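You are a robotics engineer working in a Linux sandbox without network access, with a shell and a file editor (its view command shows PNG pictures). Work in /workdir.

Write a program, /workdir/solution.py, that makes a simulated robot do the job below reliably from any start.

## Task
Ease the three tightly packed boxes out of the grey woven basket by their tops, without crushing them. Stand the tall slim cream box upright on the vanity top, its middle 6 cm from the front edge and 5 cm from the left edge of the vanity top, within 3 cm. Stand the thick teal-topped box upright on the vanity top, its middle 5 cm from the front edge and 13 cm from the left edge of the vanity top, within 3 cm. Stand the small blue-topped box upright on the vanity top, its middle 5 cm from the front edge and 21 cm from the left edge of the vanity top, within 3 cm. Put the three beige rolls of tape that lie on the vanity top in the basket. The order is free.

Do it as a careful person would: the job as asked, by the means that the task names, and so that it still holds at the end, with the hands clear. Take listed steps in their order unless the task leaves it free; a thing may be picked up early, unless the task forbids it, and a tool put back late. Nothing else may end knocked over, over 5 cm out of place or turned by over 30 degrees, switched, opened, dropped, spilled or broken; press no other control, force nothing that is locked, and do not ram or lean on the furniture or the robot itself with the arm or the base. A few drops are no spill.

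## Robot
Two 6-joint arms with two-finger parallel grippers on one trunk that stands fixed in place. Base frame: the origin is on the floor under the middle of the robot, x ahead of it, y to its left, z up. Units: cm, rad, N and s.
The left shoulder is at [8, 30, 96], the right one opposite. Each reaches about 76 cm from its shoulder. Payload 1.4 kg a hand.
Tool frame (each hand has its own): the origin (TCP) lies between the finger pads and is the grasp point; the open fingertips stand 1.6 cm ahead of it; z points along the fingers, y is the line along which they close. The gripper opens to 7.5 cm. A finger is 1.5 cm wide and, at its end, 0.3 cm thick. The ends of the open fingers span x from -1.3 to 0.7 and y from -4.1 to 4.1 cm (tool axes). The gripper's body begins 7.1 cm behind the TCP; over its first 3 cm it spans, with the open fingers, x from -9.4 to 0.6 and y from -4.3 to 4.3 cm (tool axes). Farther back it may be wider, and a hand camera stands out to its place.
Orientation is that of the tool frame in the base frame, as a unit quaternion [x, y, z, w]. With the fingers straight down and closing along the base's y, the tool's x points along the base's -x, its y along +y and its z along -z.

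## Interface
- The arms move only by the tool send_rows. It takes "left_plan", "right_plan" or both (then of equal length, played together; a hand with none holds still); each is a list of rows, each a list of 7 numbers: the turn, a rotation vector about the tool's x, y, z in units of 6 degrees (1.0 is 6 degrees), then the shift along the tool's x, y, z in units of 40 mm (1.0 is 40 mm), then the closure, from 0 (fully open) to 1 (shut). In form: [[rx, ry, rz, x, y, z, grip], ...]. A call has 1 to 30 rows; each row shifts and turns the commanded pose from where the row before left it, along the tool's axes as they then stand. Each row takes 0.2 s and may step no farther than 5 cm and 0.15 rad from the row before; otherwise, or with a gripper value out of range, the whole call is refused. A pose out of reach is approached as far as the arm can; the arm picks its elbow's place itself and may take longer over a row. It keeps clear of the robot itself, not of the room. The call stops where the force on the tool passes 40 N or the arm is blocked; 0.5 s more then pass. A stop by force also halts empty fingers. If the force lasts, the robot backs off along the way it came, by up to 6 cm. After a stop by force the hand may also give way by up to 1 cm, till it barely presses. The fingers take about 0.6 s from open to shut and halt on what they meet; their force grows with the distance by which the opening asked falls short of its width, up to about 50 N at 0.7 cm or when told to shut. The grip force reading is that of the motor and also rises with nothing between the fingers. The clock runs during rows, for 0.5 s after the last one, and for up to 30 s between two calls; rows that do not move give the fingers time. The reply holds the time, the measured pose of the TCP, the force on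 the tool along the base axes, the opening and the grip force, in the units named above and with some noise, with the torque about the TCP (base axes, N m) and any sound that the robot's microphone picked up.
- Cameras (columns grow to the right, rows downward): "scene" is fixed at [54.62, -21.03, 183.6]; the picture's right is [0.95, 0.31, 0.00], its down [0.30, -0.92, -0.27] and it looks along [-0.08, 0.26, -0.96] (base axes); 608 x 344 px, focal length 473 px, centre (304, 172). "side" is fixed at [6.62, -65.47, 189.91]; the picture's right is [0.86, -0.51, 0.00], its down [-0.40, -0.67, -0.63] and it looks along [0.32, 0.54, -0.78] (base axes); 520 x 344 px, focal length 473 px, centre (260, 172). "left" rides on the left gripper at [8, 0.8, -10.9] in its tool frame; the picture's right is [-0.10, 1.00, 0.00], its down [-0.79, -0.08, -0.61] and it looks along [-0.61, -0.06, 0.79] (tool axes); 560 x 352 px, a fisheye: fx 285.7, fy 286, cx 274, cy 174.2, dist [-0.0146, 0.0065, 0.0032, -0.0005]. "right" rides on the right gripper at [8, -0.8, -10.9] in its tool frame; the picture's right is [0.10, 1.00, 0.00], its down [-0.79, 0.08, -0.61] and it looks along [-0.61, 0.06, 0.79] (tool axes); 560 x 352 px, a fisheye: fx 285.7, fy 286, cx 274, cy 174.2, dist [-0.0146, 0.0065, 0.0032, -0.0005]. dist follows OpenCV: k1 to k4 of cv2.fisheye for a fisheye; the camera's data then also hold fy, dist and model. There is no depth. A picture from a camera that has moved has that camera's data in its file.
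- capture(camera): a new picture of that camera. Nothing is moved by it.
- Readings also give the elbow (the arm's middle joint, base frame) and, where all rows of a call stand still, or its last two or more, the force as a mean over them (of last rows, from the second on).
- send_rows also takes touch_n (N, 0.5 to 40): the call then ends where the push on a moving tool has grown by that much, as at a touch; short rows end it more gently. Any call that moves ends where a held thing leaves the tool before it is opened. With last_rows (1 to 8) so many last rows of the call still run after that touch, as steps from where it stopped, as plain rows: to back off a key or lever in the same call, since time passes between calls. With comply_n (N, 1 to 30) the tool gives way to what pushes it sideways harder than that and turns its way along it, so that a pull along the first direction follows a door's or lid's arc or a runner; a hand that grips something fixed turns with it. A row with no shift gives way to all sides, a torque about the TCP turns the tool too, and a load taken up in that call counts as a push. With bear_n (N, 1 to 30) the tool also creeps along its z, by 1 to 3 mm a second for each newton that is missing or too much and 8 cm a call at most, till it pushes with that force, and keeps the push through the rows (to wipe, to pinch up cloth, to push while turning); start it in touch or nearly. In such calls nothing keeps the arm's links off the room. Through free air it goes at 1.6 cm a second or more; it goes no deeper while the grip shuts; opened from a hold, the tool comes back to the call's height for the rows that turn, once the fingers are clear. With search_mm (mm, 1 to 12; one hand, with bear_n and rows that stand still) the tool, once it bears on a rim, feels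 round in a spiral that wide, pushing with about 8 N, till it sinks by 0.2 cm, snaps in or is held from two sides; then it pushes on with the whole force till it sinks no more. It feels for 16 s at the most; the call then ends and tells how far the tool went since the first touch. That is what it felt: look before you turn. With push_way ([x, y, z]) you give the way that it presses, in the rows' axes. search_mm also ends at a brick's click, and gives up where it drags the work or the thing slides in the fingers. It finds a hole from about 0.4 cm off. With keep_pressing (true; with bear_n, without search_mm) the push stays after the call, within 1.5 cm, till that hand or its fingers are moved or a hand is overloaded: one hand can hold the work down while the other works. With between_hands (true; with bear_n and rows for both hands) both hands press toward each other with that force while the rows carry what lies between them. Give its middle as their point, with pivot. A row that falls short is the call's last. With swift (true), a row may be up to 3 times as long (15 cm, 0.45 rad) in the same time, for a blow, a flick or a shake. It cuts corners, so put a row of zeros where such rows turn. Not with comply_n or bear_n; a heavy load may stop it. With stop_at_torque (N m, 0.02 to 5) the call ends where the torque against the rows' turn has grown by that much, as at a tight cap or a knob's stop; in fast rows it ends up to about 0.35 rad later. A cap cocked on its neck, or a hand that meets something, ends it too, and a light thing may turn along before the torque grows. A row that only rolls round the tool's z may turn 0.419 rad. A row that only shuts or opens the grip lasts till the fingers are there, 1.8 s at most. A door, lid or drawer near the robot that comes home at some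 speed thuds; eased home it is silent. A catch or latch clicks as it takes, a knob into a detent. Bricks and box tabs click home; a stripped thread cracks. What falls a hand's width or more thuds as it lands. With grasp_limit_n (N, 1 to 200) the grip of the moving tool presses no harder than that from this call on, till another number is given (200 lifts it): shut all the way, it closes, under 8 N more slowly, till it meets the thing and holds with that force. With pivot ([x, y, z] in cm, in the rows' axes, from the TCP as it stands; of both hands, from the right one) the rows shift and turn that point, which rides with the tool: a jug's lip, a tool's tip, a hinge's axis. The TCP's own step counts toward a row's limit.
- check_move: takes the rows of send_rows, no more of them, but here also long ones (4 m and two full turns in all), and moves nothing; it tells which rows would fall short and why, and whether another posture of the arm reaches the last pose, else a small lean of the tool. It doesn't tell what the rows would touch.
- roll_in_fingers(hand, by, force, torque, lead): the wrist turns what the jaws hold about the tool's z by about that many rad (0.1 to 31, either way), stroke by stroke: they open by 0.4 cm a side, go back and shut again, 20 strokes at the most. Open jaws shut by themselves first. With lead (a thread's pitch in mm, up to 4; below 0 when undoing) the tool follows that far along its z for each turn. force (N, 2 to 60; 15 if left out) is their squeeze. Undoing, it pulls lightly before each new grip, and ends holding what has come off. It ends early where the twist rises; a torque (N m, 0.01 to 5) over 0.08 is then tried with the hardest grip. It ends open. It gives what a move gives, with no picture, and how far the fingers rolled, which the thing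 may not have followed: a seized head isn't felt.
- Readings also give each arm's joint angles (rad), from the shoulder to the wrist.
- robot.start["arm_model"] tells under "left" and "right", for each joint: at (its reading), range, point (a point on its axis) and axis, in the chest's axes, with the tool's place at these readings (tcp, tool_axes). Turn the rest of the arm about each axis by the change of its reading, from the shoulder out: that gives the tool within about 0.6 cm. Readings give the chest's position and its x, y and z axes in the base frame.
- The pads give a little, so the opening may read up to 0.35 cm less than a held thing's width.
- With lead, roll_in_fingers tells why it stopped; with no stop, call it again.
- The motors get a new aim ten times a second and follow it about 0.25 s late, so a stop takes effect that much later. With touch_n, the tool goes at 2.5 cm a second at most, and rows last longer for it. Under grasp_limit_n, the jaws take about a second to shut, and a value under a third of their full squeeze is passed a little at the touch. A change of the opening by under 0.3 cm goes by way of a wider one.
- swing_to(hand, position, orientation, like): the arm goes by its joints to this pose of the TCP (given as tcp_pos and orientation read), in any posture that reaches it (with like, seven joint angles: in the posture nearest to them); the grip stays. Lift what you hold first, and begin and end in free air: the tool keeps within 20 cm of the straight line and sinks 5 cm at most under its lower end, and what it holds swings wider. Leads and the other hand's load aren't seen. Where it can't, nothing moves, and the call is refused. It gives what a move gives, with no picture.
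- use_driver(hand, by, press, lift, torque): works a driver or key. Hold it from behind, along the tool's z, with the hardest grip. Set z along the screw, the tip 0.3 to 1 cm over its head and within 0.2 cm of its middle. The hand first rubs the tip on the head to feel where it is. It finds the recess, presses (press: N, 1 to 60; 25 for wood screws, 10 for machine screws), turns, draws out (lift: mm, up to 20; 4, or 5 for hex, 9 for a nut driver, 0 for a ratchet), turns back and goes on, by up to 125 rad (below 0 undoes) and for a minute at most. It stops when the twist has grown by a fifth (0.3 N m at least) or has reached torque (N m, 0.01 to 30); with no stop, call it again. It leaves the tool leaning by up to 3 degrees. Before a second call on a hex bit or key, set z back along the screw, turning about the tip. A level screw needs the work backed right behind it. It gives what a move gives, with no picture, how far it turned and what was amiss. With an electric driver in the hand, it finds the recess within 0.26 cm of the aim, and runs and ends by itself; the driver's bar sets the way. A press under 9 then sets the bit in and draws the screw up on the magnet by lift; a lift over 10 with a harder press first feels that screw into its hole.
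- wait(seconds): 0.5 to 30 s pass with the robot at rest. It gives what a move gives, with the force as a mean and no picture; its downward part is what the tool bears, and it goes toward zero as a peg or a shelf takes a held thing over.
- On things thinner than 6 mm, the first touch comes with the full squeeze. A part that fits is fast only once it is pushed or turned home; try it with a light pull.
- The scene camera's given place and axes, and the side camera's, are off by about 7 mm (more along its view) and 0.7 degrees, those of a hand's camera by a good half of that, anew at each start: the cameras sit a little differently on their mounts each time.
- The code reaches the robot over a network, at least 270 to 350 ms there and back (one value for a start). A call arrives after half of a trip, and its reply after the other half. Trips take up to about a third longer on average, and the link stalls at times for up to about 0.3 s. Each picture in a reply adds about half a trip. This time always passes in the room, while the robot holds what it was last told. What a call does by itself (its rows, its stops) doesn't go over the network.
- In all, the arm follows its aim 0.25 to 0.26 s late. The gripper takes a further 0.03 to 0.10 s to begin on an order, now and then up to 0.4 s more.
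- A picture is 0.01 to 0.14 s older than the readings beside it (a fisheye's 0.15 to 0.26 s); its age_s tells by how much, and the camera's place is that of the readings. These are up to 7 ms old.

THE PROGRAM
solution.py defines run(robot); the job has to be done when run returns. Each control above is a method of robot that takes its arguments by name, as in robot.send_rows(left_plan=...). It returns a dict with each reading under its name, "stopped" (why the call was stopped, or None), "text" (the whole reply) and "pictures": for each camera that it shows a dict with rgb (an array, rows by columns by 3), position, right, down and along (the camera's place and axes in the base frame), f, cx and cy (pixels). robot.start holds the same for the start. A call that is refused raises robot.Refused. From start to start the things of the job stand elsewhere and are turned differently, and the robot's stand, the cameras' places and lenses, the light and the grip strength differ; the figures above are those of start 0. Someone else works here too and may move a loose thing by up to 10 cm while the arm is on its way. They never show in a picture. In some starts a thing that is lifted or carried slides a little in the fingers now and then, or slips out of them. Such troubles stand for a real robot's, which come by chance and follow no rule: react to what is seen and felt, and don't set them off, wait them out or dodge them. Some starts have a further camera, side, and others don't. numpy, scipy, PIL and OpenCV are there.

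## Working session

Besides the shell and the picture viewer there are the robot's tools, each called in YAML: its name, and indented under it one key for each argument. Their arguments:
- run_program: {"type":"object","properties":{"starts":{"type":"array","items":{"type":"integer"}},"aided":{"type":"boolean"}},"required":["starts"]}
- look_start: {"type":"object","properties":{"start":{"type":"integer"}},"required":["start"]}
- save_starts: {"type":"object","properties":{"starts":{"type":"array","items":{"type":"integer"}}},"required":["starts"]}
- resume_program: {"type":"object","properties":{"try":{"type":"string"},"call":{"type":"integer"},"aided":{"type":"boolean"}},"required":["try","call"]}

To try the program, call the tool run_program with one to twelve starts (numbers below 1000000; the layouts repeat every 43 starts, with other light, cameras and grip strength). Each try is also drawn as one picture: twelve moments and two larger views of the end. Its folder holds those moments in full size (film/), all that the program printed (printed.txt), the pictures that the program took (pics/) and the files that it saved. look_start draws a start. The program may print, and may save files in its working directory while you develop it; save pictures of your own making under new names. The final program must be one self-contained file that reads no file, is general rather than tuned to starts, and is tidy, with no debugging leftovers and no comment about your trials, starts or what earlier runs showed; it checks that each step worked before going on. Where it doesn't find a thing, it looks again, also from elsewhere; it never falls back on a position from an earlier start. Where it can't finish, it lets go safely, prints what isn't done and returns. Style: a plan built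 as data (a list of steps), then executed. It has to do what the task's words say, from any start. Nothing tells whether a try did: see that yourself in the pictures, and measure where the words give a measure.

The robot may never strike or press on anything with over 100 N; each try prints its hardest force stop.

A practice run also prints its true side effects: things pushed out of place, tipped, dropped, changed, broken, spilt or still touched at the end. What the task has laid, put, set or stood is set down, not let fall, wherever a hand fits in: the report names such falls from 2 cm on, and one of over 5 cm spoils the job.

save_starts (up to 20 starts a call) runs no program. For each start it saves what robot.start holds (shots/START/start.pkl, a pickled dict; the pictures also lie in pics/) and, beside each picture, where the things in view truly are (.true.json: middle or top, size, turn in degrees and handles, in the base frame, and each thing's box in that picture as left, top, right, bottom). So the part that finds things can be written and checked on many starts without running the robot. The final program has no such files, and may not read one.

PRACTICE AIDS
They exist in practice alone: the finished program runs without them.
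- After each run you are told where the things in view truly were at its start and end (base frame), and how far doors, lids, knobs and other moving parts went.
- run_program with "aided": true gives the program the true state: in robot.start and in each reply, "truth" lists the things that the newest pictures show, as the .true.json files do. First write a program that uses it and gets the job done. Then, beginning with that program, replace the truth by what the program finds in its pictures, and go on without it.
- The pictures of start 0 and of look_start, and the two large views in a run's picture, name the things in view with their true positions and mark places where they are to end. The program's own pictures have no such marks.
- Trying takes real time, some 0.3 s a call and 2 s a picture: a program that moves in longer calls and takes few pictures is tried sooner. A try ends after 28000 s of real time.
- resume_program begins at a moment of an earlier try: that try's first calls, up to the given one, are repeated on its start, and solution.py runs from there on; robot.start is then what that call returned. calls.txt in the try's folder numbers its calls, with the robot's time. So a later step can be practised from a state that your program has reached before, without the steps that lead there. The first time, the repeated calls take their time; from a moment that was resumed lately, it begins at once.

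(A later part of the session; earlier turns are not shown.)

run_program:
  starts: [1146,1154,1155,1156,1157,1158,1159,1160,1161,1173,1176,1185]

```text
start 1146: the program ran to its end; ended at 448 s after 244 calls; force stops 0; side effects: none; picture: runs/052_start1146/film.png
truly, at the start (base frame, cm): scent refill box middle [67.2, 2.9, 94.5], turned 0.0 degrees; vanity top left end top [66.0, 8.5, 85.0], turned -90.0 degrees; cotton buds box middle [67.2, 7.3, 92.8], turned 0.0 degrees; gauze box middle [67.2, 0.0, 90.3], turned 0.0 degrees; plaster tape roll middle [60.5, -5.8, 85.8], turned -90.0 degrees; woven basket middle [67.2, 4.2, 89.4], turned -90.0 degrees; plaster tape roll middle [54.7, -6.8, 85.8], turned -90.0 degrees; plaster tape roll middle [54.9, -15.3, 85.8], turned 111.0 degrees; hand brush middle [45.2, 48.2, 74.8], turned -90.0 degrees; dustpan middle [48.2, 48.2, 73.6], turned -90.0 degrees; candle glass middle [59.8, 35.8, 111.7], turned -90.0 degrees; first aid tin middle [56.2, 46.8, 111.1], turned -90.0 degrees; first aid tin lid middle [56.2, 46.8, 115.5], turned to -0.0 degrees (shut 0.0, open 100.0); room spray bottle middle [60.4, 23.3, 117.9], turned -160.0 degrees; hand cream sachet middle [65.0, -65.0, 85.2], turned -90.0 degrees
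truly, at the end (base frame, cm): scent refill box middle [57.0, 15.3, 94.1], turned 13.0 degrees; vanity top left end top [66.0, 8.5, 85.0], turned -90.0 degrees; cotton buds box middle [56.7, 8.1, 92.4], turned 5.0 degrees; gauze box middle [56.6, 0.2, 89.9], turned 0.0 degrees; plaster tape roll middle [69.1, 2.7, 87.3], turned 179.0 degrees; woven basket middle [66.9, 4.6, 89.4], turned -91.0 degrees; plaster tape roll middle [65.2, 2.5, 87.8], turned -58.0 degrees; plaster tape roll middle [69.3, 6.3, 86.2], turned 90.0 degrees; candle glass middle [59.8, 35.8, 111.7], turned -90.0 degrees; first aid tin middle [56.2, 46.8, 111.1], turned -90.0 degrees; room spray bottle middle [60.4, 23.3, 117.9], turned -160.0 degrees; first aid tin lid middle [56.2, 46.8, 115.5], turned to -0.0 degrees (shut 0.0, open 100.0); spray trigger middle [59.5, 25.8, 123.8], turned to -0.0 degrees (shut 0.0, open 22.0); hand brush middle [45.2, 48.2, 74.8], turned -90.0 degrees; dustpan middle [48.2, 48.2, 73.6], turned -90.0 degrees; toothpaste box middle [58.4, 56.4, 113.0], turned -87.0 degrees
truly, parts that move: first aid tin lid turns from 0 (shut) to 100 (open) degrees: -0 at the start, -0 to -0 on the way, -0 at the end; spray trigger turns from 0 (shut) to 22 (open) degrees: -0 at the start, -0 to -0 on the way, -0 at the end; soap dispenser pump slides from 0 (shut) to 14 (open) mm: -0 at the start, -0 to -0 on the way, -0 at the end; heater stop valve turns from 0 (shut) to 90 (open) degrees: 90 at the start, 90 to 90 on the way, 90 at the end; green purge knob turns from 0 (shut) to 90 (open) degrees: 0 at the start, 0 to 0 on the way, 0 at the end; left vanity door turns from 0 (shut) to 88 (open) degrees: 0 at the start, 0 to 0 on the way, 0 at the end; basin tap lever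 turns from 0 (shut) to 25 (open) degrees: -0 at the start, -0 to -0 on the way, -0 at the end
put roll 3 of 3 in the basket: a move was stopped: stopped in row 9 (right hand): the held thing left the tool; the commanded pose is now the measured one

start 1154: the program ran to its end; ended at 354 s after 204 calls; force stops 0; side effects: none; picture: runs/052_start1154/film.png
truly, at the start (base frame, cm): scent refill box middle [67.2, 7.0, 94.5], turned 0.0 degrees; vanity top left end top [66.0, 13.5, 85.0], turned -90.0 degrees; cotton buds box middle [67.2, 11.4, 92.8], turned 0.0 degrees; gauze box middle [67.2, 4.1, 90.3], turned 0.0 degrees; plaster tape roll middle [60.5, -1.7, 85.8], turned -90.0 degrees; woven basket middle [67.2, 8.3, 89.4], turned -90.0 degrees; plaster tape roll middle [54.7, -2.7, 85.8], turned -90.0 degrees; plaster tape roll middle [54.4, -9.9, 85.8], turned -4.0 degrees; hand brush middle [45.2, 53.2, 74.8], turned -90.0 degrees; dustpan middle [48.2, 53.2, 73.6], turned -90.0 degrees; candle glass middle [59.8, 40.8, 111.7], turned -90.0 degrees; hand cream sachet middle [65.0, -60.0, 85.2], turned -90.0 degrees; first aid tin middle [56.2, 51.8, 111.1], turned -90.0 degrees; room spray bottle middle [60.4, 28.3, 117.9], turned -160.0 degrees; squeezed toothpaste tube middle [56.9, -69.0, 85.9], turned -90.0 degrees; first aid tin lid middle [56.2, 51.8, 115.5], turned to -0.0 degrees (shut 0.0, open 100.0)
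truly, at the end (base frame, cm): scent refill box middle [57.6, 20.6, 94.1], turned 11.0 degrees; vanity top left end top [66.0, 13.5, 85.0], turned -90.0 degrees; cotton buds box middle [56.8, 12.9, 92.4], turned 1.0 degrees; gauze box middle [56.6, 5.4, 89.9], turned -1.0 degrees; plaster tape roll middle [68.4, 6.5, 88.8], turned -82.0 degrees; woven basket middle [67.1, 8.4, 89.4], turned -90.0 degrees; plaster tape roll middle [64.7, 7.8, 87.1], turned -62.0 degrees; plaster tape roll middle [68.5, 5.4, 86.2], turned 174.0 degrees; room spray bottle middle [60.4, 28.3, 117.9], turned -160.0 degrees; spray trigger middle [59.5, 30.8, 123.8], turned to -0.0 degrees (shut 0.0, open 22.0); candle glass middle [59.8, 40.8, 111.7], turned -90.0 degrees; squeezed toothpaste tube middle [56.9, -69.0, 85.9], turned -90.0 degrees; hand cream sachet middle [65.0, -60.0, 85.2], turned -90.0 degrees
truly, parts that move: first aid tin lid turns from 0 (shut) to 100 (open) degrees: -0 at the start, -0 to -0 on the way, -0 at the end; spray trigger turns from 0 (shut) to 22 (open) degrees: -0 at the start, -0 to -0 on the way, -0 at the end; soap dispenser pump slides from 0 (shut) to 14 (open) mm: -0 at the start, -0 to -0 on the way, -0 at the end; basin tap lever turns from 0 (shut) to 25 (open) degrees: -0 at the start, -0 to -0 on the way, -0 at the end; left vanity door turns from 0 (shut) to 88 (open) degrees: 0 at the start, 0 to 0 on the way, 0 at the end; basin tap heat collar turns from 45 (shut) to -45 (open) degrees: 0 at the start, 0 to 0 on the way, 0 at the end

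start 1155: the program ran to its end; ended at 386 s after 209 calls; force stops 0; side effects: none; picture: runs/052_start1155/film.png
truly, at the start (base frame, cm): scent refill box middle [62.2, 7.5, 94.5], turned 0.0 degrees; vanity top left end top [61.0, 13.5, 85.0], turned -90.0 degrees; cotton buds box middle [62.2, 11.9, 92.8], turned 0.0 degrees; gauze box middle [62.2, 4.6, 90.3], turned 0.0 degrees; plaster tape roll middle [55.5, -1.2, 85.8], turned -90.0 degrees; woven basket middle [62.2, 8.8, 89.4], turned -90.0 degrees; plaster tape roll middle [49.7, -2.2, 85.8], turned -90.0 degrees; plaster tape roll middle [49.7, -8.2, 85.8], turned -90.0 degrees; hand brush middle [40.2, 53.2, 74.8], turned -90.0 degrees; dustpan middle [43.2, 53.2, 73.6], turned -90.0 degrees; hand cream sachet middle [60.0, -60.0, 85.2], turned -90.0 degrees; squeezed toothpaste tube middle [51.9, -69.0, 85.9], turned -90.0 degrees; candle glass middle [54.8, 40.8, 111.7], turned -90.0 degrees; squeezed toothpaste tube cap middle [58.8, -69.0, 86.7], turned -90.0 degrees; first aid tin middle [51.2, 51.8, 111.1], turned -90.0 degrees
truly, at the end (base frame, cm): scent refill box middle [52.2, 20.7, 94.1], turned 13.0 degrees; vanity top left end top [61.0, 13.5, 85.0], turned -90.0 degrees; cotton buds box middle [51.5, 13.0, 92.4], turned 3.0 degrees; gauze box middle [51.9, 5.3, 89.9], turned -1.0 degrees; plaster tape roll middle [64.5, 9.0, 87.5], turned -64.0 degrees; woven basket middle [62.0, 9.0, 89.4], turned -90.0 degrees; plaster tape roll middle [60.6, 5.7, 87.1], turned -79.0 degrees; plaster tape roll middle [61.8, 9.9, 86.2], turned 6.0 degrees; candle glass middle [54.8, 40.8, 111.7], turned -90.0 degrees; room spray bottle middle [55.4, 28.3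, 117.9], turned -160.0 degrees; first aid tin middle [51.2, 51.8, 111.1], turned -90.0 degrees; first aid tin lid middle [51.2, 51.8, 115.5], turned to -0.0 degrees (shut 0.0, open 100.0); spray trigger middle [54.5, 30.8, 123.8], turned to -0.0 degrees (shut 0.0, open 22.0); eucalyptus lotion bottle middle [61.5, 50.2, 115.9], turned -70.0 degrees; toothpaste box middle [53.4, 61.4, 113.0], turned -87.0 degrees; hand brush middle [40.2, 53.2, 74.8], turned -90.0 degrees
truly, parts that move: first aid tin lid turns from 0 (shut) to 100 (open) degrees: -0 at the start, -0 to -0 on the way, -0 at the end; spray trigger turns from 0 (shut) to 22 (open) degrees: -0 at the start, -0 to -0 on the way, -0 at the end; soap dispenser pump slides from 0 (shut) to 14 (open) mm: -0 at the start, -0 to -0 on the way, -0 at the end; basin tap lever turns from 0 (shut) to 25 (open) degrees: -0 at the start, -0 to -0 on the way, -0 at the end; left vanity door turns from 0 (shut) to 88 (open) degrees: 0 at the start, 0 to 0 on the way, 0 at the end

start 1156: the program ran to its end; ended at 377 s after 209 calls; force stops 0; side effects: none; picture: runs/052_start1156/film.png
truly, at the start (base frame, cm): scent refill box middle [67.2, 6.2, 94.5], turned 0.0 degrees; vanity top left end top [66.0, 13.5, 85.0], turned -90.0 degrees; cotton buds box middle [67.2, 10.6, 92.8], turned 0.0 degrees; gauze box middle [67.2, 3.3, 90.3], turned 0.0 degrees; plaster tape roll middle [60.5, -2.5, 85.8], turned -90.0 degrees; woven basket middle [67.2, 7.5, 89.4], turned -90.0 degrees; plaster tape roll middle [54.7, -3.5, 85.8], turned -90.0 degrees; plaster tape roll middle [54.6, -11.8, 85.8], turned 80.0 degrees; hand brush middle [45.2, 53.2, 74.8], turned -90.0 degrees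; dustpan middle [48.2, 53.2, 73.6], turned -90.0 degrees; candle glass middle [59.8, 40.8, 111.7], turned -90.0 degrees; hand cream sachet middle [65.0, -60.0, 85.2], turned -90.0 degrees; first aid tin middle [56.2, 51.8, 111.1], turned -90.0 degrees; room spray bottle middle [60.4, 28.3, 117.9], turned -160.0 degrees; squeezed toothpaste tube middle [56.9, -69.0, 85.9], turned -90.0 degrees
truly, at the end (base frame, cm): scent refill box middle [56.9, 20.4, 94.1], turned 13.0 degrees; vanity top left end top [66.0, 13.5, 85.0], turned -90.0 degrees; cotton buds box middle [56.5, 13.0, 92.4], turned 5.0 degrees; gauze box middle [56.6, 5.3, 89.9], turned 1.0 degrees; plaster tape roll middle [64.5, 6.3, 87.8], turned -72.0 degrees; woven basket middle [66.9, 7.7, 89.4], turned -89.0 degrees; plaster tape roll middle [69.9, 6.6, 87.8], turned -61.0 degrees; plaster tape roll middle [65.8, 6.7, 86.2], turned 112.0 degrees; candle glass middle [59.8, 40.8, 111.7], turned -90.0 degrees; room spray bottle middle [60.4, 28.3, 117.9], turned -160.0 degrees; first aid tin middle [56.2, 51.8, 111.1], turned -90.0 degrees; first aid tin lid middle [56.2, 51.8, 115.5], turned to -0.0 degrees (shut 0.0, open 100.0); spray trigger middle [59.5, 30.8, 123.8], turned to -0.0 degrees (shut 0.0, open 22.0); hand brush middle [45.2, 53.2, 74.8], turned -90.0 degrees
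truly, parts that move: spray trigger turns from 0 (shut) to 22 (open) degrees: -0 at the start, -0 to -0 on the way, -0 at the end; soap dispenser pump slides from 0 (shut) to 14 (open) mm: -0 at the start, -0 to -0 on the way, -0 at the end; first aid tin lid turns from 0 (shut) to 100 (open) degrees: -0 at the start, -0 to -0 on the way, -0 at the end; heater stop valve turns from 0 (shut) to 90 (open) degrees: 90 at the start, 90 to 90 on the way, 90 at the end; green purge knob turns from 0 (shut) to 90 (open) degrees: 0 at the start, 0 to 0 on the way, 0 at the end; basin tap lever turns from 0 (shut) to 25 (open) degrees: -0 at the start, -0 to -0 on the way, -0 at the end; left vanity door turns from 0 (shut) to 88 (open) degrees: 0 at the start, 0 to 0 on the way, 0 at the end; basin tap heat collar turns from 45 (shut) to -45 (open) degrees: 0 at the start, 0 to 0 on the way, 0 at the end

start 1157: the program ran to its end; ended at 356 s after 206 calls; force stops 0; side effects: none; picture: runs/052_start1157/film.png
truly, at the start (base frame, cm): scent refill box middle [67.2, 11.2, 94.5], turned 0.0 degrees; vanity top left end top [66.0, 18.5, 85.0], turned -90.0 degrees; cotton buds box middle [67.2, 15.6, 92.8], turned 0.0 degrees; gauze box middle [67.2, 8.3, 90.3], turned 0.0 degrees; plaster tape roll middle [60.5, 2.5, 85.8], turned -90.0 degrees; woven basket middle [67.2, 12.5, 89.4], turned -90.0 degrees; plaster tape roll middle [54.7, 1.5, 85.8], turned -90.0 degrees; plaster tape roll middle [54.6, -7.4, 85.8], turned -162.0 degrees; hand cream sachet middle [65.0, -55.0, 85.2], turned -90.0 degrees; squeezed toothpaste tube middle [56.9, -64.0, 85.9], turned -90.0 degrees; hand brush middle [45.2, 58.2, 74.8], turned -90.0 degrees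; candle glass middle [59.8, 45.8, 111.7], turned -90.0 degrees; room spray bottle middle [60.4, 33.3, 117.9], turned -160.0 degrees; dustpan middle [48.2, 58.2, 73.6], turned -90.0 degrees; squeezed toothpaste tube cap middle [63.8, -64.0, 86.7], turned -90.0 degrees; first aid tin middle [56.2, 56.8, 111.1], turned -90.0 degrees
truly, at the end (base frame, cm): scent refill box middle [56.7, 25.2, 94.1], turned 15.0 degrees; vanity top left end top [66.0, 18.5, 85.0], turned -90.0 degrees; cotton buds box middle [56.2, 17.6, 92.4], turned 3.0 degrees; gauze box middle [56.6, 9.9, 89.9], turned 0.0 degrees; plaster tape roll middle [70.3, 13.1, 87.8], turned -102.0 degrees; woven basket middle [66.8, 12.6, 89.4], turned -89.0 degrees; plaster tape roll middle [66.5, 10.9, 86.2], turned -66.0 degrees; plaster tape roll middle [65.0, 15.3, 87.0], turned -156.0 degrees; room spray bottle middle [60.4, 33.3, 117.9], turned -160.0 degrees; spray trigger middle [59.5, 35.8, 123.8], turned to -0.0 degrees (shut 0.0, open 22.0); squeezed toothpaste tube middle [56.9, -64.0, 85.9], turned -90.0 degrees; candle glass middle [59.8, 45.8, 111.7], turned -90.0 degrees; hand cream sachet middle [65.0, -55.0, 85.2], turned -90.0 degrees; squeezed toothpaste tube cap middle [63.8, -64.0, 86.7], turned -90.0 degrees
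truly, parts that move: first aid tin lid turns from 0 (shut) to 100 (open) degrees: -0 at the start, -0 to -0 on the way, -0 at the end; spray trigger turns from 0 (shut) to 22 (open) degrees: -0 at the start, -0 to -0 on the way, -0 at the end; soap dispenser pump slides from 0 (shut) to 14 (open) mm: -0 at the start, -0 to -0 on the way, -0 at the end; heater stop valve turns from 0 (shut) to 90 (open) degrees: 90 at the start, 90 to 90 on the way, 90 at the end; green purge knob turns from 0 (shut) to 90 (open) degrees: 0 at the start, 0 to 0 on the way, 0 at the end; left vanity door turns from 0 (shut) to 88 (open) degrees: 0 at the start, 0 to 0 on the way, 0 at the end; basin tap lever turns from 0 (shut) to 25 (open) degrees: -0 at the start, -0 to -0 on the way, -0 at the end; basin tap heat collar turns from 45 (shut) to -45 (open) degrees: 0 at the start, 0 to 0 on the way, 0 at the end

start 1158: the program ran to its end; ended at 360 s after 202 calls; force stops 0; side effects: none; picture: runs/052_start1158/film.png
truly, at the start (base frame, cm): scent refill box middle [67.2, 11.2, 94.5], turned 0.0 degrees; vanity top left end top [66.0, 18.5, 85.0], turned -90.0 degrees; cotton buds box middle [67.2, 15.6, 92.8], turned 0.0 degrees; gauze box middle [67.2, 8.3, 90.3], turned 0.0 degrees; plaster tape roll middle [60.5, 2.5, 85.8], turned -90.0 degrees; woven basket middle [67.2, 12.5, 89.4], turned -90.0 degrees; plaster tape roll middle [54.7, 1.5, 85.8], turned -90.0 degrees; plaster tape roll middle [55.5, -6.4, 85.8], turned 95.0 degrees; hand cream sachet middle [65.0, -55.0, 85.2], turned -90.0 degrees; squeezed toothpaste tube middle [56.9, -64.0, 85.9], turned -90.0 degrees; hand brush middle [45.2, 58.2, 74.8], turned -90.0 degrees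; candle glass middle [59.8, 45.8, 111.7], turned -90.0 degrees; room spray bottle middle [60.4, 33.3, 117.9], turned -160.0 degrees; dustpan middle [48.2, 58.2, 73.6], turned -90.0 degrees; squeezed toothpaste tube cap middle [63.8, -64.0, 86.7], turned -90.0 degrees; first aid tin middle [56.2, 56.8, 111.1], turned -90.0 degrees
truly, at the end (base frame, cm): scent refill box middle [57.5, 25.3, 94.1], turned 13.0 degrees; vanity top left end top [66.0, 18.5, 85.0], turned -90.0 degrees; cotton buds box middle [56.5, 17.7, 92.4], turned 2.0 degrees; gauze box middle [57.0, 10.0, 89.9], turned 0.0 degrees; plaster tape roll middle [69.7, 8.9, 87.8], turned -136.0 degrees; woven basket middle [67.0, 12.6, 89.4], turned -90.0 degrees; plaster tape roll middle [65.6, 10.9, 86.2], turned -60.0 degrees; plaster tape roll middle [69.2, 14.4, 87.0], turned 128.0 degrees; room spray bottle middle [60.4, 33.3, 117.9], turned -160.0 degrees; spray trigger middle [59.5, 35.8, 123.8], turned to -0.0 degrees (shut 0.0, open 22.0); squeezed toothpaste tube middle [56.9, -64.0, 85.9], turned -90.0 degrees; candle glass middle [59.8, 45.8, 111.7], turned -90.0 degrees; hand cream sachet middle [65.0, -55.0, 85.2], turned -90.0 degrees; squeezed toothpaste tube cap middle [63.8, -64.0, 86.7], turned -90.0 degrees
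truly, parts that move: spray trigger turns from 0 (shut) to 22 (open) degrees: -0 at the start, -0 to -0 on the way, -0 at the end; first aid tin lid turns from 0 (shut) to 100 (open) degrees: -0 at the start, -0 to -0 on the way, -0 at the end; soap dispenser pump slides from 0 (shut) to 14 (open) mm: -0 at the start, -0 to -0 on the way, -0 at the end; left vanity door turns from 0 (shut) to 88 (open) degrees: 0 at the start, 0 to 0 on the way, 0 at the end; basin tap lever turns from 0 (shut) to 25 (open) degrees: -0 at the start, -0 to -0 on the way, -0 at the end; basin tap heat collar turns from 45 (shut) to -45 (open) degrees: 0 at the start, 0 to 0 on the way, 0 at the end

start 1159: the program ran to its end; ended at 358 s after 198 calls; force stops 0; side effects: none; picture: runs/052_start1159/film.png
truly, at the start (base frame, cm): scent refill box middle [67.2, 2.7, 94.5], turned 0.0 degrees; vanity top left end top [66.0, 8.5, 85.0], turned -90.0 degrees; cotton buds box middle [67.2, 7.1, 92.8], turned 0.0 degrees; gauze box middle [67.2, -0.2, 90.3], turned 0.0 degrees; plaster tape roll middle [60.5, -6.0, 85.8], turned -90.0 degrees; woven basket middle [67.2, 4.0, 89.4], turned -90.0 degrees; plaster tape roll middle [54.7, -7.0, 85.8], turned -90.0 degrees; plaster tape roll middle [54.7, -13.0, 85.8], turned -90.0 degrees; hand brush middle [45.2, 48.2, 74.8], turned -90.0 degrees; dustpan middle [48.2, 48.2, 73.6], turned -90.0 degrees; candle glass middle [59.8, 35.8, 111.7], turned -90.0 degrees; first aid tin middle [56.2, 46.8, 111.1], turned -90.0 degrees; first aid tin lid middle [56.2, 46.8, 115.5], turned to -0.0 degrees (shut 0.0, open 100.0); room spray bottle middle [60.4, 23.3, 117.9], turned -160.0 degrees; hand cream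 sachet middle [65.0, -65.0, 85.2], turned -90.0 degrees
truly, at the end (base frame, cm): scent refill box middle [57.8, 15.9, 94.1], turned 12.0 degrees; vanity top left end top [66.0, 8.5, 85.0], turned -90.0 degrees; cotton buds box middle [56.8, 8.4, 92.4], turned 3.0 degrees; gauze box middle [56.5, 0.5, 89.9], turned -2.0 degrees; plaster tape roll middle [69.1, 4.0, 87.8], turned -62.0 degrees; woven basket middle [67.0, 4.2, 89.4], turned -90.0 degrees; plaster tape roll middle [64.6, 7.1, 87.0], turned -28.0 degrees; plaster tape roll middle [68.2, 3.4, 86.2], turned -102.0 degrees; candle glass middle [59.8, 35.8, 111.7], turned -90.0 degrees; room spray bottle middle [60.4, 23.3, 117.9], turned -160.0 degrees; first aid tin middle [56.2, 46.8, 111.1], turned -90.0 degrees; first aid tin lid middle [56.2, 46.8, 115.5], turned to -0.0 degrees (shut 0.0, open 100.0); spray trigger middle [59.5, 25.8, 123.8], turned to -0.0 degrees (shut 0.0, open 22.0); toothpaste box middle [58.4, 56.4, 113.0], turned -87.0 degrees; hand brush middle [45.2, 48.2, 74.8], turned -90.0 degrees; eucalyptus lotion bottle middle [66.5, 45.2, 115.9], turned -70.0 degrees
truly, parts that move: first aid tin lid turns from 0 (shut) to 100 (open) degrees: -0 at the start, -0 to -0 on the way, -0 at the end; spray trigger turns from 0 (shut) to 22 (open) degrees: -0 at the start, -0 to -0 on the way, -0 at the end; soap dispenser pump slides from 0 (shut) to 14 (open) mm: -0 at the start, -0 to -0 on the way, -0 at the end; green purge knob turns from 0 (shut) to 90 (open) degrees: 0 at the start, 0 to 0 on the way, 0 at the end; heater stop valve turns from 0 (shut) to 90 (open) degrees: 90 at the start, 90 to 90 on the way, 90 at the end; basin tap lever turns from 0 (shut) to 25 (open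) degrees: -0 at the start, -0 to -0 on the way, -0 at the end; left vanity door turns from 0 (shut) to 88 (open) degrees: 0 at the start, 0 to 0 on the way, 0 at the end

start 1160: the program ran to its end; ended at 376 s after 199 calls; force stops 0; side effects: none; picture: runs/052_start1160/film.png
truly, at the start (base frame, cm): scent refill box middle [67.2, 2.7, 94.5], turned 0.0 degrees; vanity top left end top [66.0, 8.5, 85.0], turned -90.0 degrees; cotton buds box middle [67.2, 7.1, 92.8], turned 0.0 degrees; gauze box middle [67.2, -0.2, 90.3], turned 0.0 degrees; plaster tape roll middle [60.5, -6.0, 85.8], turned -90.0 degrees; woven basket middle [67.2, 4.0, 89.4], turned -90.0 degrees; plaster tape roll middle [54.7, -7.0, 85.8], turned -90.0 degrees; plaster tape roll middle [54.7, -13.0, 85.8], turned -90.0 degrees; hand brush middle [45.2, 48.2, 74.8], turned -90.0 degrees; dustpan middle [48.2, 48.2, 73.6], turned -90.0 degrees; candle glass middle [59.8, 35.8, 111.7], turned -90.0 degrees; first aid tin middle [56.2, 46.8, 111.1], turned -90.0 degrees; first aid tin lid middle [56.2, 46.8, 115.5], turned to -0.0 degrees (shut 0.0, open 100.0); room spray bottle middle [60.4, 23.3, 117.9], turned -160.0 degrees; hand cream sachet middle [65.0, -65.0, 85.2], turned -90.0 degrees
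truly, at the end (base frame, cm): scent refill box middle [56.7, 15.2, 94.1], turned 14.0 degrees; vanity top left end top [66.0, 8.5, 85.0], turned -90.0 degrees; cotton buds box middle [56.2, 7.8, 92.4], turned 2.0 degrees; gauze box middle [56.4, 0.0, 89.9], turned 0.0 degrees; plaster tape roll middle [69.0, 7.9, 87.5], turned 26.0 degrees; woven basket middle [66.7, 4.4, 89.4], turned -90.0 degrees; plaster tape roll middle [66.7, 1.1, 87.8], turned -128.0 degrees; plaster tape roll middle [66.9, 6.0, 86.2], turned -28.0 degrees; candle glass middle [59.8, 35.8, 111.7], turned -90.0 degrees; first aid tin middle [56.2, 46.8, 111.1], turned -90.0 degrees; room spray bottle middle [60.4, 23.3, 117.9], turned -160.0 degrees; first aid tin lid middle [56.2, 46.8, 115.5], turned to -0.0 degrees (shut 0.0, open 100.0); spray trigger middle [59.5, 25.8, 123.8], turned to -0.0 degrees (shut 0.0, open 22.0); hand brush middle [45.2, 48.2, 74.8], turned -90.0 degrees; toothpaste box middle [58.4, 56.4, 113.0], turned -87.0 degrees; dustpan middle [48.2, 48.2, 73.6], turned -90.0 degrees
truly, parts that move: first aid tin lid turns from 0 (shut) to 100 (open) degrees: -0 at the start, -0 to -0 on the way, -0 at the end; spray trigger turns from 0 (shut) to 22 (open) degrees: -0 at the start, -0 to -0 on the way, -0 at the end; soap dispenser pump slides from 0 (shut) to 14 (open) mm: -0 at the start, -0 to -0 on the way, -0 at the end; heater stop valve turns from 0 (shut) to 90 (open) degrees: 90 at the start, 90 to 90 on the way, 90 at the end; green purge knob turns from 0 (shut) to 90 (open) degrees: 0 at the start, 0 to 0 on the way, 0 at the end; left vanity door turns from 0 (shut) to 88 (open) degrees: 0 at the start, 0 to 0 on the way, 0 at the end; basin tap lever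 turns from 0 (shut) to 25 (open) degrees: -0 at the start, -0 to -0 on the way, -0 at the end

start 1161: the program ran to its end; ended at 382 s after 211 calls; force stops 0; side effects: none; picture: runs/052_start1161/film.png
truly, at the start (base frame, cm): scent refill box middle [67.2, 1.2, 94.5], turned 0.0 degrees; vanity top left end top [66.0, 8.5, 85.0], turned -90.0 degrees; cotton buds box middle [67.2, 5.6, 92.8], turned 0.0 degrees; gauze box middle [67.2, -1.7, 90.3], turned 0.0 degrees; plaster tape roll middle [60.5, -7.5, 85.8], turned -90.0 degrees; woven basket middle [67.2, 2.5, 89.4], turned -90.0 degrees; plaster tape roll middle [54.7, -8.5, 85.8], turned -90.0 degrees; plaster tape roll middle [54.6, -15.5, 85.8], turned -80.0 degrees; hand brush middle [45.2, 48.2, 74.8], turned -90.0 degrees; dustpan middle [48.2, 48.2, 73.6], turned -90.0 degrees; candle glass middle [59.8, 35.8, 111.7], turned -90.0 degrees; first aid tin middle [56.2, 46.8, 111.1], turned -90.0 degrees; first aid tin lid middle [56.2, 46.8, 115.5], turned to -0.0 degrees (shut 0.0, open 100.0); room spray bottle middle [60.4, 23.3, 117.9], turned -160.0 degrees; hand cream sachet middle [65.0, -65.0, 85.2], turned -90.0 degrees
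truly, at the end (base frame, cm): scent refill box middle [57.5, 15.8, 94.1], turned 13.0 degrees; vanity top left end top [66.0, 8.5, 85.0], turned -90.0 degrees; cotton buds box middle [56.6, 8.1, 92.4], turned 3.0 degrees; gauze box middle [56.7, 0.4, 89.9], turned -1.0 degrees; plaster tape roll middle [67.6, 2.0, 87.8], turned -72.0 degrees; woven basket middle [67.1, 2.6, 89.4], turned -90.0 degrees; plaster tape roll middle [66.0, 0.0, 86.2], turned -62.0 degrees; plaster tape roll middle [66.3, 5.9, 86.2], turned -110.0 degrees; candle glass middle [59.8, 35.8, 111.7], turned -90.0 degrees; room spray bottle middle [60.4, 23.3, 117.9], turned -160.0 degrees; first aid tin middle [56.2, 46.8, 111.1], turned -90.0 degrees; first aid tin lid middle [56.2, 46.8, 115.5], turned to -0.0 degrees (shut 0.0, open 100.0); spray trigger middle [59.5, 25.8, 123.8], turned to -0.0 degrees (shut 0.0, open 22.0); toothpaste box middle [58.4, 56.4, 113.0], turned -87.0 degrees; hand brush middle [45.2, 48.2, 74.8], turned -90.0 degrees
truly, parts that move: first aid tin lid turns from 0 (shut) to 100 (open) degrees: -0 at the start, -0 to -0 on the way, -0 at the end; spray trigger turns from 0 (shut) to 22 (open) degrees: -0 at the start, -0 to -0 on the way, -0 at the end; soap dispenser pump slides from 0 (shut) to 14 (open) mm: -0 at the start, -0 to -0 on the way, -0 at the end; green purge knob turns from 0 (shut) to 90 (open) degrees: 0 at the start, 0 to 0 on the way, 0 at the end; heater stop valve turns from 0 (shut) to 90 (open) degrees: 90 at the start, 90 to 90 on the way, 90 at the end; basin tap lever turns from 0 (shut) to 25 (open) degrees: -0 at the start, -0 to -0 on the way, -0 at the end; left vanity door turns from 0 (shut) to 88 (open) degrees: 0 at the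 start, 0 to 0 on the way, 0 at the end

start 1173: the program ran to its end; ended at 364 s after 213 calls; force stops 0; side effects: none; picture: runs/052_start1173/film.png
truly, at the start (base frame, cm): scent refill box middle [72.2, 1.2, 94.5], turned 0.0 degrees; vanity top left end top [71.0, 8.5, 85.0], turned -90.0 degrees; cotton buds box middle [72.2, 5.6, 92.8], turned 0.0 degrees; gauze box middle [72.2, -1.7, 90.3], turned 0.0 degrees; plaster tape roll middle [65.5, -7.5, 85.8], turned -90.0 degrees; woven basket middle [72.2, 2.5, 89.4], turned -90.0 degrees; plaster tape roll middle [59.7, -8.5, 85.8], turned -90.0 degrees; plaster tape roll middle [59.0, -16.2, 85.8], turned -180.0 degrees; hand brush middle [50.2, 48.2, 74.8], turned -90.0 degrees; dustpan middle [53.2, 48.2, 73.6], turned -90.0 degrees; candle glass middle [64.8, 35.8, 111.7], turned -90.0 degrees; first aid tin middle [61.2, 46.8, 111.1], turned -90.0 degrees; first aid tin lid middle [61.2, 46.8, 115.5], turned to -0.0 degrees (shut 0.0, open 100.0); room spray bottle middle [65.4, 23.3, 117.9], turned -160.0 degrees
truly, at the end (base frame, cm): scent refill box middle [61.8, 15.7, 94.1], turned 14.0 degrees; vanity top left end top [71.0, 8.5, 85.0], turned -90.0 degrees; cotton buds box middle [61.5, 8.0, 92.4], turned 4.0 degrees; gauze box middle [61.6, 0.1, 89.9], turned -1.0 degrees; plaster tape roll middle [72.8, -1.3, 87.8], turned 11.0 degrees; woven basket middle [71.7, 2.8, 89.4], turned -90.0 degrees; plaster tape roll middle [70.4, 3.0, 87.8], turned -62.0 degrees; plaster tape roll middle [70.5, 2.5, 86.2], turned -155.0 degrees; room spray bottle middle [65.4, 23.3, 117.9], turned -160.0 degrees; first aid tin middle [61.2, 46.8, 111.1], turned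 -90.0 degrees; candle glass middle [64.8, 35.8, 111.7], turned -90.0 degrees; spray trigger middle [64.5, 25.8, 123.8], turned to -0.0 degrees (shut 0.0, open 22.0); first aid tin lid middle [61.2, 46.8, 115.5], turned to -0.0 degrees (shut 0.0, open 100.0)
truly, parts that move: first aid tin lid turns from 0 (shut) to 100 (open) degrees: -0 at the start, -0 to -0 on the way, -0 at the end; spray trigger turns from 0 (shut) to 22 (open) degrees: -0 at the start, -0 to -0 on the way, -0 at the end; soap dispenser pump slides from 0 (shut) to 14 (open) mm: -0 at the start, -0 to -0 on the way, -0 at the end; heater stop valve turns from 0 (shut) to 90 (open) degrees: 90 at the start, 90 to 90 on the way, 90 at the end; green purge knob turns from 0 (shut) to 90 (open) degrees: 0 at the start, 0 to 0 on the way, 0 at the end; basin tap lever turns from 0 (shut) to 25 (open) degrees: -0 at the start, -0 to -0 on the way, -0 at the end; left vanity door turns from 0 (shut) to 88 (open) degrees: 0 at the start, 0 to 0 on the way, 0 at the end; basin tap heat collar turns from 45 (shut) to -45 (open) degrees: 0 at the start, 0 to 0 on the way, 0 at the end

start 1176: the program ran to its end; ended at 362 s after 208 calls; force stops 0; side effects: none; picture: runs/052_start1176/film.png
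truly, at the start (base frame, cm): scent refill box middle [72.2, 2.2, 94.5], turned 0.0 degrees; vanity top left end top [71.0, 8.5, 85.0], turned -90.0 degrees; cotton buds box middle [72.2, 6.6, 92.8], turned 0.0 degrees; gauze box middle [72.2, -0.7, 90.3], turned 0.0 degrees; plaster tape roll middle [65.5, -6.5, 85.8], turned -90.0 degrees; woven basket middle [72.2, 3.5, 89.4], turned -90.0 degrees; plaster tape roll middle [59.7, -7.5, 85.8], turned -90.0 degrees; plaster tape roll middle [59.7, -13.5, 85.8], turned -90.0 degrees; hand brush middle [50.2, 48.2, 74.8], turned -90.0 degrees; dustpan middle [53.2, 48.2, 73.6], turned -90.0 degrees; candle glass middle [64.8, 35.8, 111.7], turned -90.0 degrees; first aid tin middle [61.2, 46.8, 111.1], turned -90.0 degrees; first aid tin lid middle [61.2, 46.8, 115.5], turned to -0.0 degrees (shut 0.0, open 100.0); room spray bottle middle [65.4, 23.3, 117.9], turned -160.0 degrees
truly, at the end (base frame, cm): scent refill box middle [62.1, 15.4, 94.1], turned 13.0 degrees; vanity top left end top [71.0, 8.5, 85.0], turned -90.0 degrees; cotton buds box middle [61.6, 8.0, 92.4], turned 5.0 degrees; gauze box middle [61.7, 0.2, 89.9], turned 0.0 degrees; plaster tape roll middle [74.2, 3.9, 87.8], turned -60.0 degrees; woven basket middle [71.8, 3.7, 89.4], turned -90.0 degrees; plaster tape roll middle [69.9, 0.6, 87.8], turned -80.0 degrees; plaster tape roll middle [70.8, 1.6, 86.2], turned -125.0 degrees; room spray bottle middle [65.4, 23.3, 117.9], turned -160.0 degrees; spray trigger middle [64.5, 25.8, 123.8], turned to -0.0 degrees (shut 0.0, open 22.0); first aid tin middle [61.2, 46.8, 111.1], turned -90.0 degrees; candle glass middle [64.8, 35.8, 111.7], turned -90.0 degrees; first aid tin lid middle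 [61.2, 46.8, 115.5], turned to -0.0 degrees (shut 0.0, open 100.0)
truly, parts that move: first aid tin lid turns from 0 (shut) to 100 (open) degrees: -0 at the start, -0 to -0 on the way, -0 at the end; spray trigger turns from 0 (shut) to 22 (open) degrees: -0 at the start, -0 to -0 on the way, -0 at the end; soap dispenser pump slides from 0 (shut) to 14 (open) mm: -0 at the start, -0 to -0 on the way, -0 at the end; heater stop valve turns from 0 (shut) to 90 (open) degrees: 90 at the start, 90 to 90 on the way, 90 at the end; green purge knob turns from 0 (shut) to 90 (open) degrees: 0 at the start, 0 to 0 on the way, 0 at the end; basin tap lever turns from 0 (shut) to 25 (open) degrees: -0 at the start, -0 to -0 on the way, -0 at the end; left vanity door turns from 0 (shut) to 88 (open) degrees: 0 at the start, 0 to 0 on the way, 0 at the end

start 1185: the program ran to its end; ended at 375 s after 209 calls; force stops 0; side effects: gauze box was let fall 4 cm into its place; picture: runs/052_start1185/film.png
truly, at the start (base frame, cm): scent refill box middle [67.2, -2.9, 94.5], turned 0.0 degrees; vanity top left end top [66.0, 3.5, 85.0], turned -90.0 degrees; cotton buds box middle [67.2, 1.5, 92.8], turned 0.0 degrees; gauze box middle [67.2, -5.8, 90.3], turned 0.0 degrees; plaster tape roll middle [60.5, -11.6, 85.8], turned -90.0 degrees; woven basket middle [67.2, -1.6, 89.4], turned -90.0 degrees; plaster tape roll middle [54.7, -12.6, 85.8], turned -90.0 degrees; plaster tape roll middle [55.5, -21.0, 85.8], turned 84.0 degrees; hand brush middle [45.2, 43.2, 74.8], turned -90.0 degrees; dustpan middle [48.2, 43.2, 73.6], turned -90.0 degrees; first aid tin middle [56.2, 41.8, 111.1], turned -90.0 degrees; candle glass middle [59.8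, 30.8, 111.7], turned -90.0 degrees; first aid tin lid middle [56.2, 41.8, 115.5], turned to -0.0 degrees (shut 0.0, open 100.0); room spray bottle middle [60.4, 18.3, 117.9], turned -160.0 degrees; toothpaste box middle [58.4, 51.4, 113.0], turned -87.0 degrees
truly, at the end (base frame, cm): scent refill box middle [57.3, 10.5, 94.1], turned 12.0 degrees; cotton buds box middle [56.6, 3.0, 92.4], turned 4.0 degrees; gauze box middle [56.8, -4.4, 89.9], turned -2.0 degrees; plaster tape roll middle [69.3, 1.6, 87.2], turned -64.0 degrees; woven basket middle [66.9, -1.4, 89.4], turned -91.0 degrees; plaster tape roll middle [66.9, -1.1, 86.2], turned -54.0 degrees; plaster tape roll middle [69.2, -4.7, 87.1], turned 132.0 degrees; first aid tin middle [56.2, 41.8, 111.1], turned -90.0 degrees; candle glass middle [59.8, 30.8, 111.7], turned -90.0 degrees; first aid tin lid middle [56.2, 41.8, 115.5], turned to -0.0 degrees (shut 0.0, open 100.0); room spray bottle middle [60.4, 18.3, 117.9], turned -160.0 degrees; hand brush middle [45.2, 43.2, 74.8], turned -90.0 degrees; toothpaste box middle [58.4, 51.4, 113.0], turned -87.0 degrees; spray trigger middle [59.5, 20.8, 123.8], turned to -0.0 degrees (shut 0.0, open 22.0); dustpan middle [48.2, 43.2, 73.6], turned -90.0 degrees; eucalyptus lotion bottle middle [66.5, 40.2, 115.9], turned -70.0 degrees
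truly, parts that move: first aid tin lid turns from 0 (shut) to 100 (open) degrees: -0 at the start, -0 to -0 on the way, -0 at the end; spray trigger turns from 0 (shut) to 22 (open) degrees: -0 at the start, -0 to -0 on the way, -0 at the end; soap dispenser pump slides from 0 (shut) to 14 (open) mm: -0 at the start, -0 to -0 on the way, -0 at the end; green purge knob turns from 0 (shut) to 90 (open) degrees: 0 at the start, 0 to 0 on the way, 0 at the end; heater stop valve turns from 0 (shut) to 90 (open) degrees: 90 at the start, 90 to 90 on the way, 90 at the end; left vanity door turns from 0 (shut) to 88 (open) degrees: 0 at the start, 0 to 0 on the way, 0 at the end; basin tap lever turns from 0 (shut) to 25 (open) degrees: -0 at the start, -0 to -0 on the way, -0 at the end
stand the blue box 5 cm from the front edge and 21 cm from the left edge: a move was stopped: stopped in row 12 (left hand): the held thing left the tool; the commanded pose is now the measured one
```

View /workdir/runs/052_start1185/film.png

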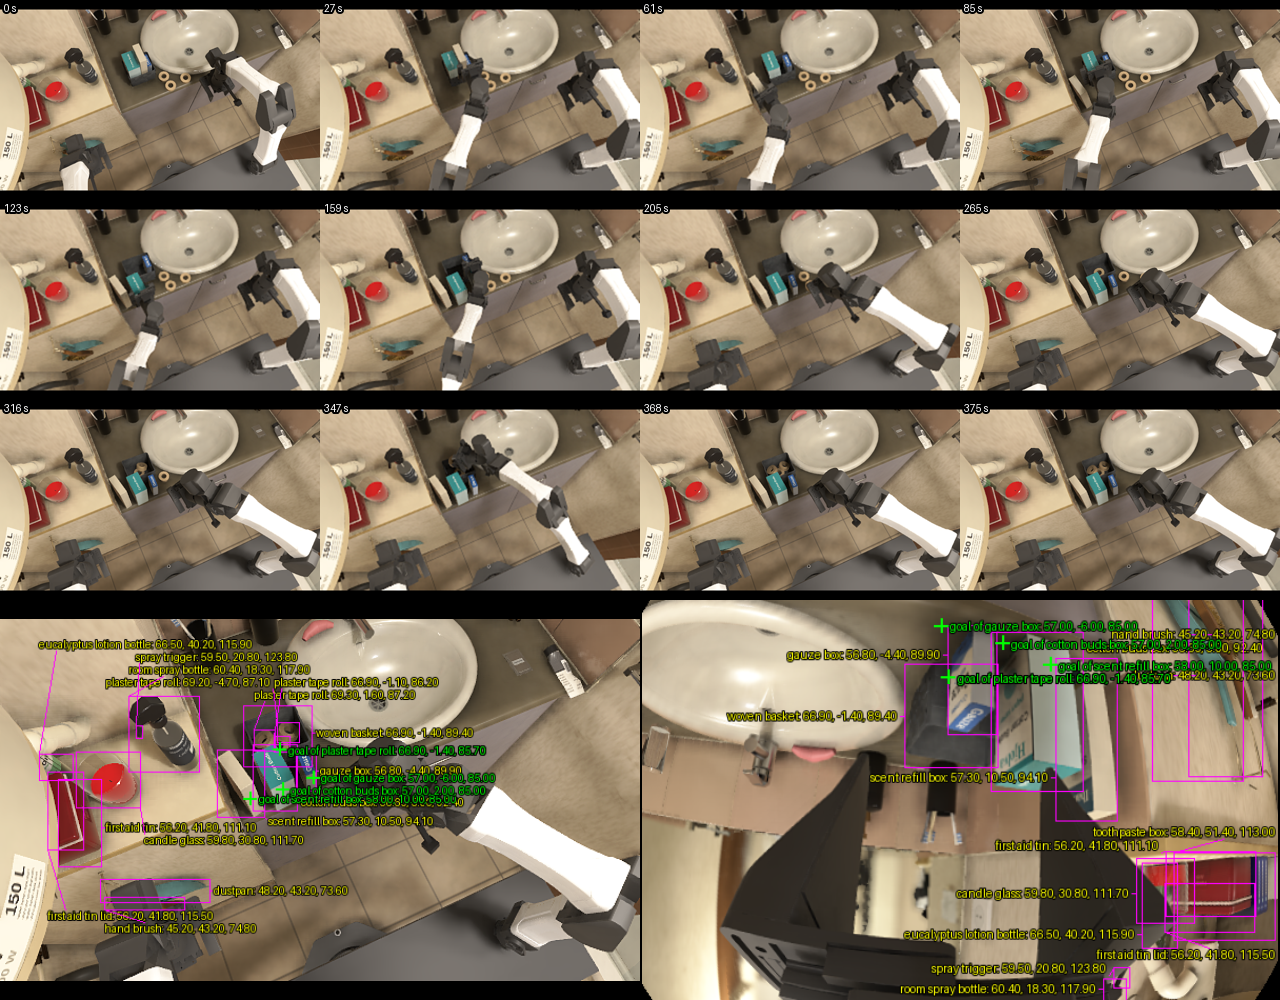

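```bash
cd /workdir; python - <<'EOF'
import numpy as np
R={1146:(52,20,57.0,15.3,56.7,8.1,56.6,0.2),1154:(52,25,57.6,20.6,56.8,12.9,56.6,5.4),1155:(47,25,52.2,20.7,51.5,13.0,51.9,5.3),
1156:(52,25,56.9,20.4,56.5,13.0,56.6,5.3),1157:(52,30,56.7,25.2,56.2,17.6,56.6,9.9),1158:(52,30,57.5,25.3,56.5,17.7,57.0,10.0),
1159:(52,20,57.8,15.9,56.8,8.4,56.5,0.5),1160:(52,20,56.7,15.2,56.2,7.8,56.4,0.0),1161:(52,20,57.5,15.8,56.6,8.1,56.7,0.4),
1173:(57,20,61.8,15.7,61.5,8.0,61.6,0.1),1176:(57,20,62.1,15.4,61.6,8.0,61.7,0.2),1185:(52,15,57.3,10.5,56.6,3.0,56.8,-4.4)}
w=0
for s,(F,L,*p) in R.items():
    e=np.linalg.norm(np.reshape(p,(3,2))-[[F+6,L-5],[F+5,L-13],[F+5,L-21]],axis=1); w=max(w,e.max()); print(s,e.round(1))
print('worst',round(w,2))
EOF
cmp solution.py runs/052_start1185/solution.py && echo "solution.py is the version tried"; grep -nE "open\(|pickle|truth|/workdir" solution.py
```

```text
1146 [1.  1.1 1.3]
1154 [0.7 0.9 1.5]
1155 [1.1 1.1 1.3]
1156 [1.2 1.1 1.4]
1157 [1.3 1.  1. ]
1158 [0.6 0.9 1. ]
1159 [0.9 1.4 1.6]
1160 [1.3 1.1 1.2]
1161 [0.9 1.2 1.4]
1173 [1.4 1.1 1.2]
1176 [1.  1.1 1.2]
1185 [0.9 1.1 1.6]
worst 1.61
solution.py is the version tried
```

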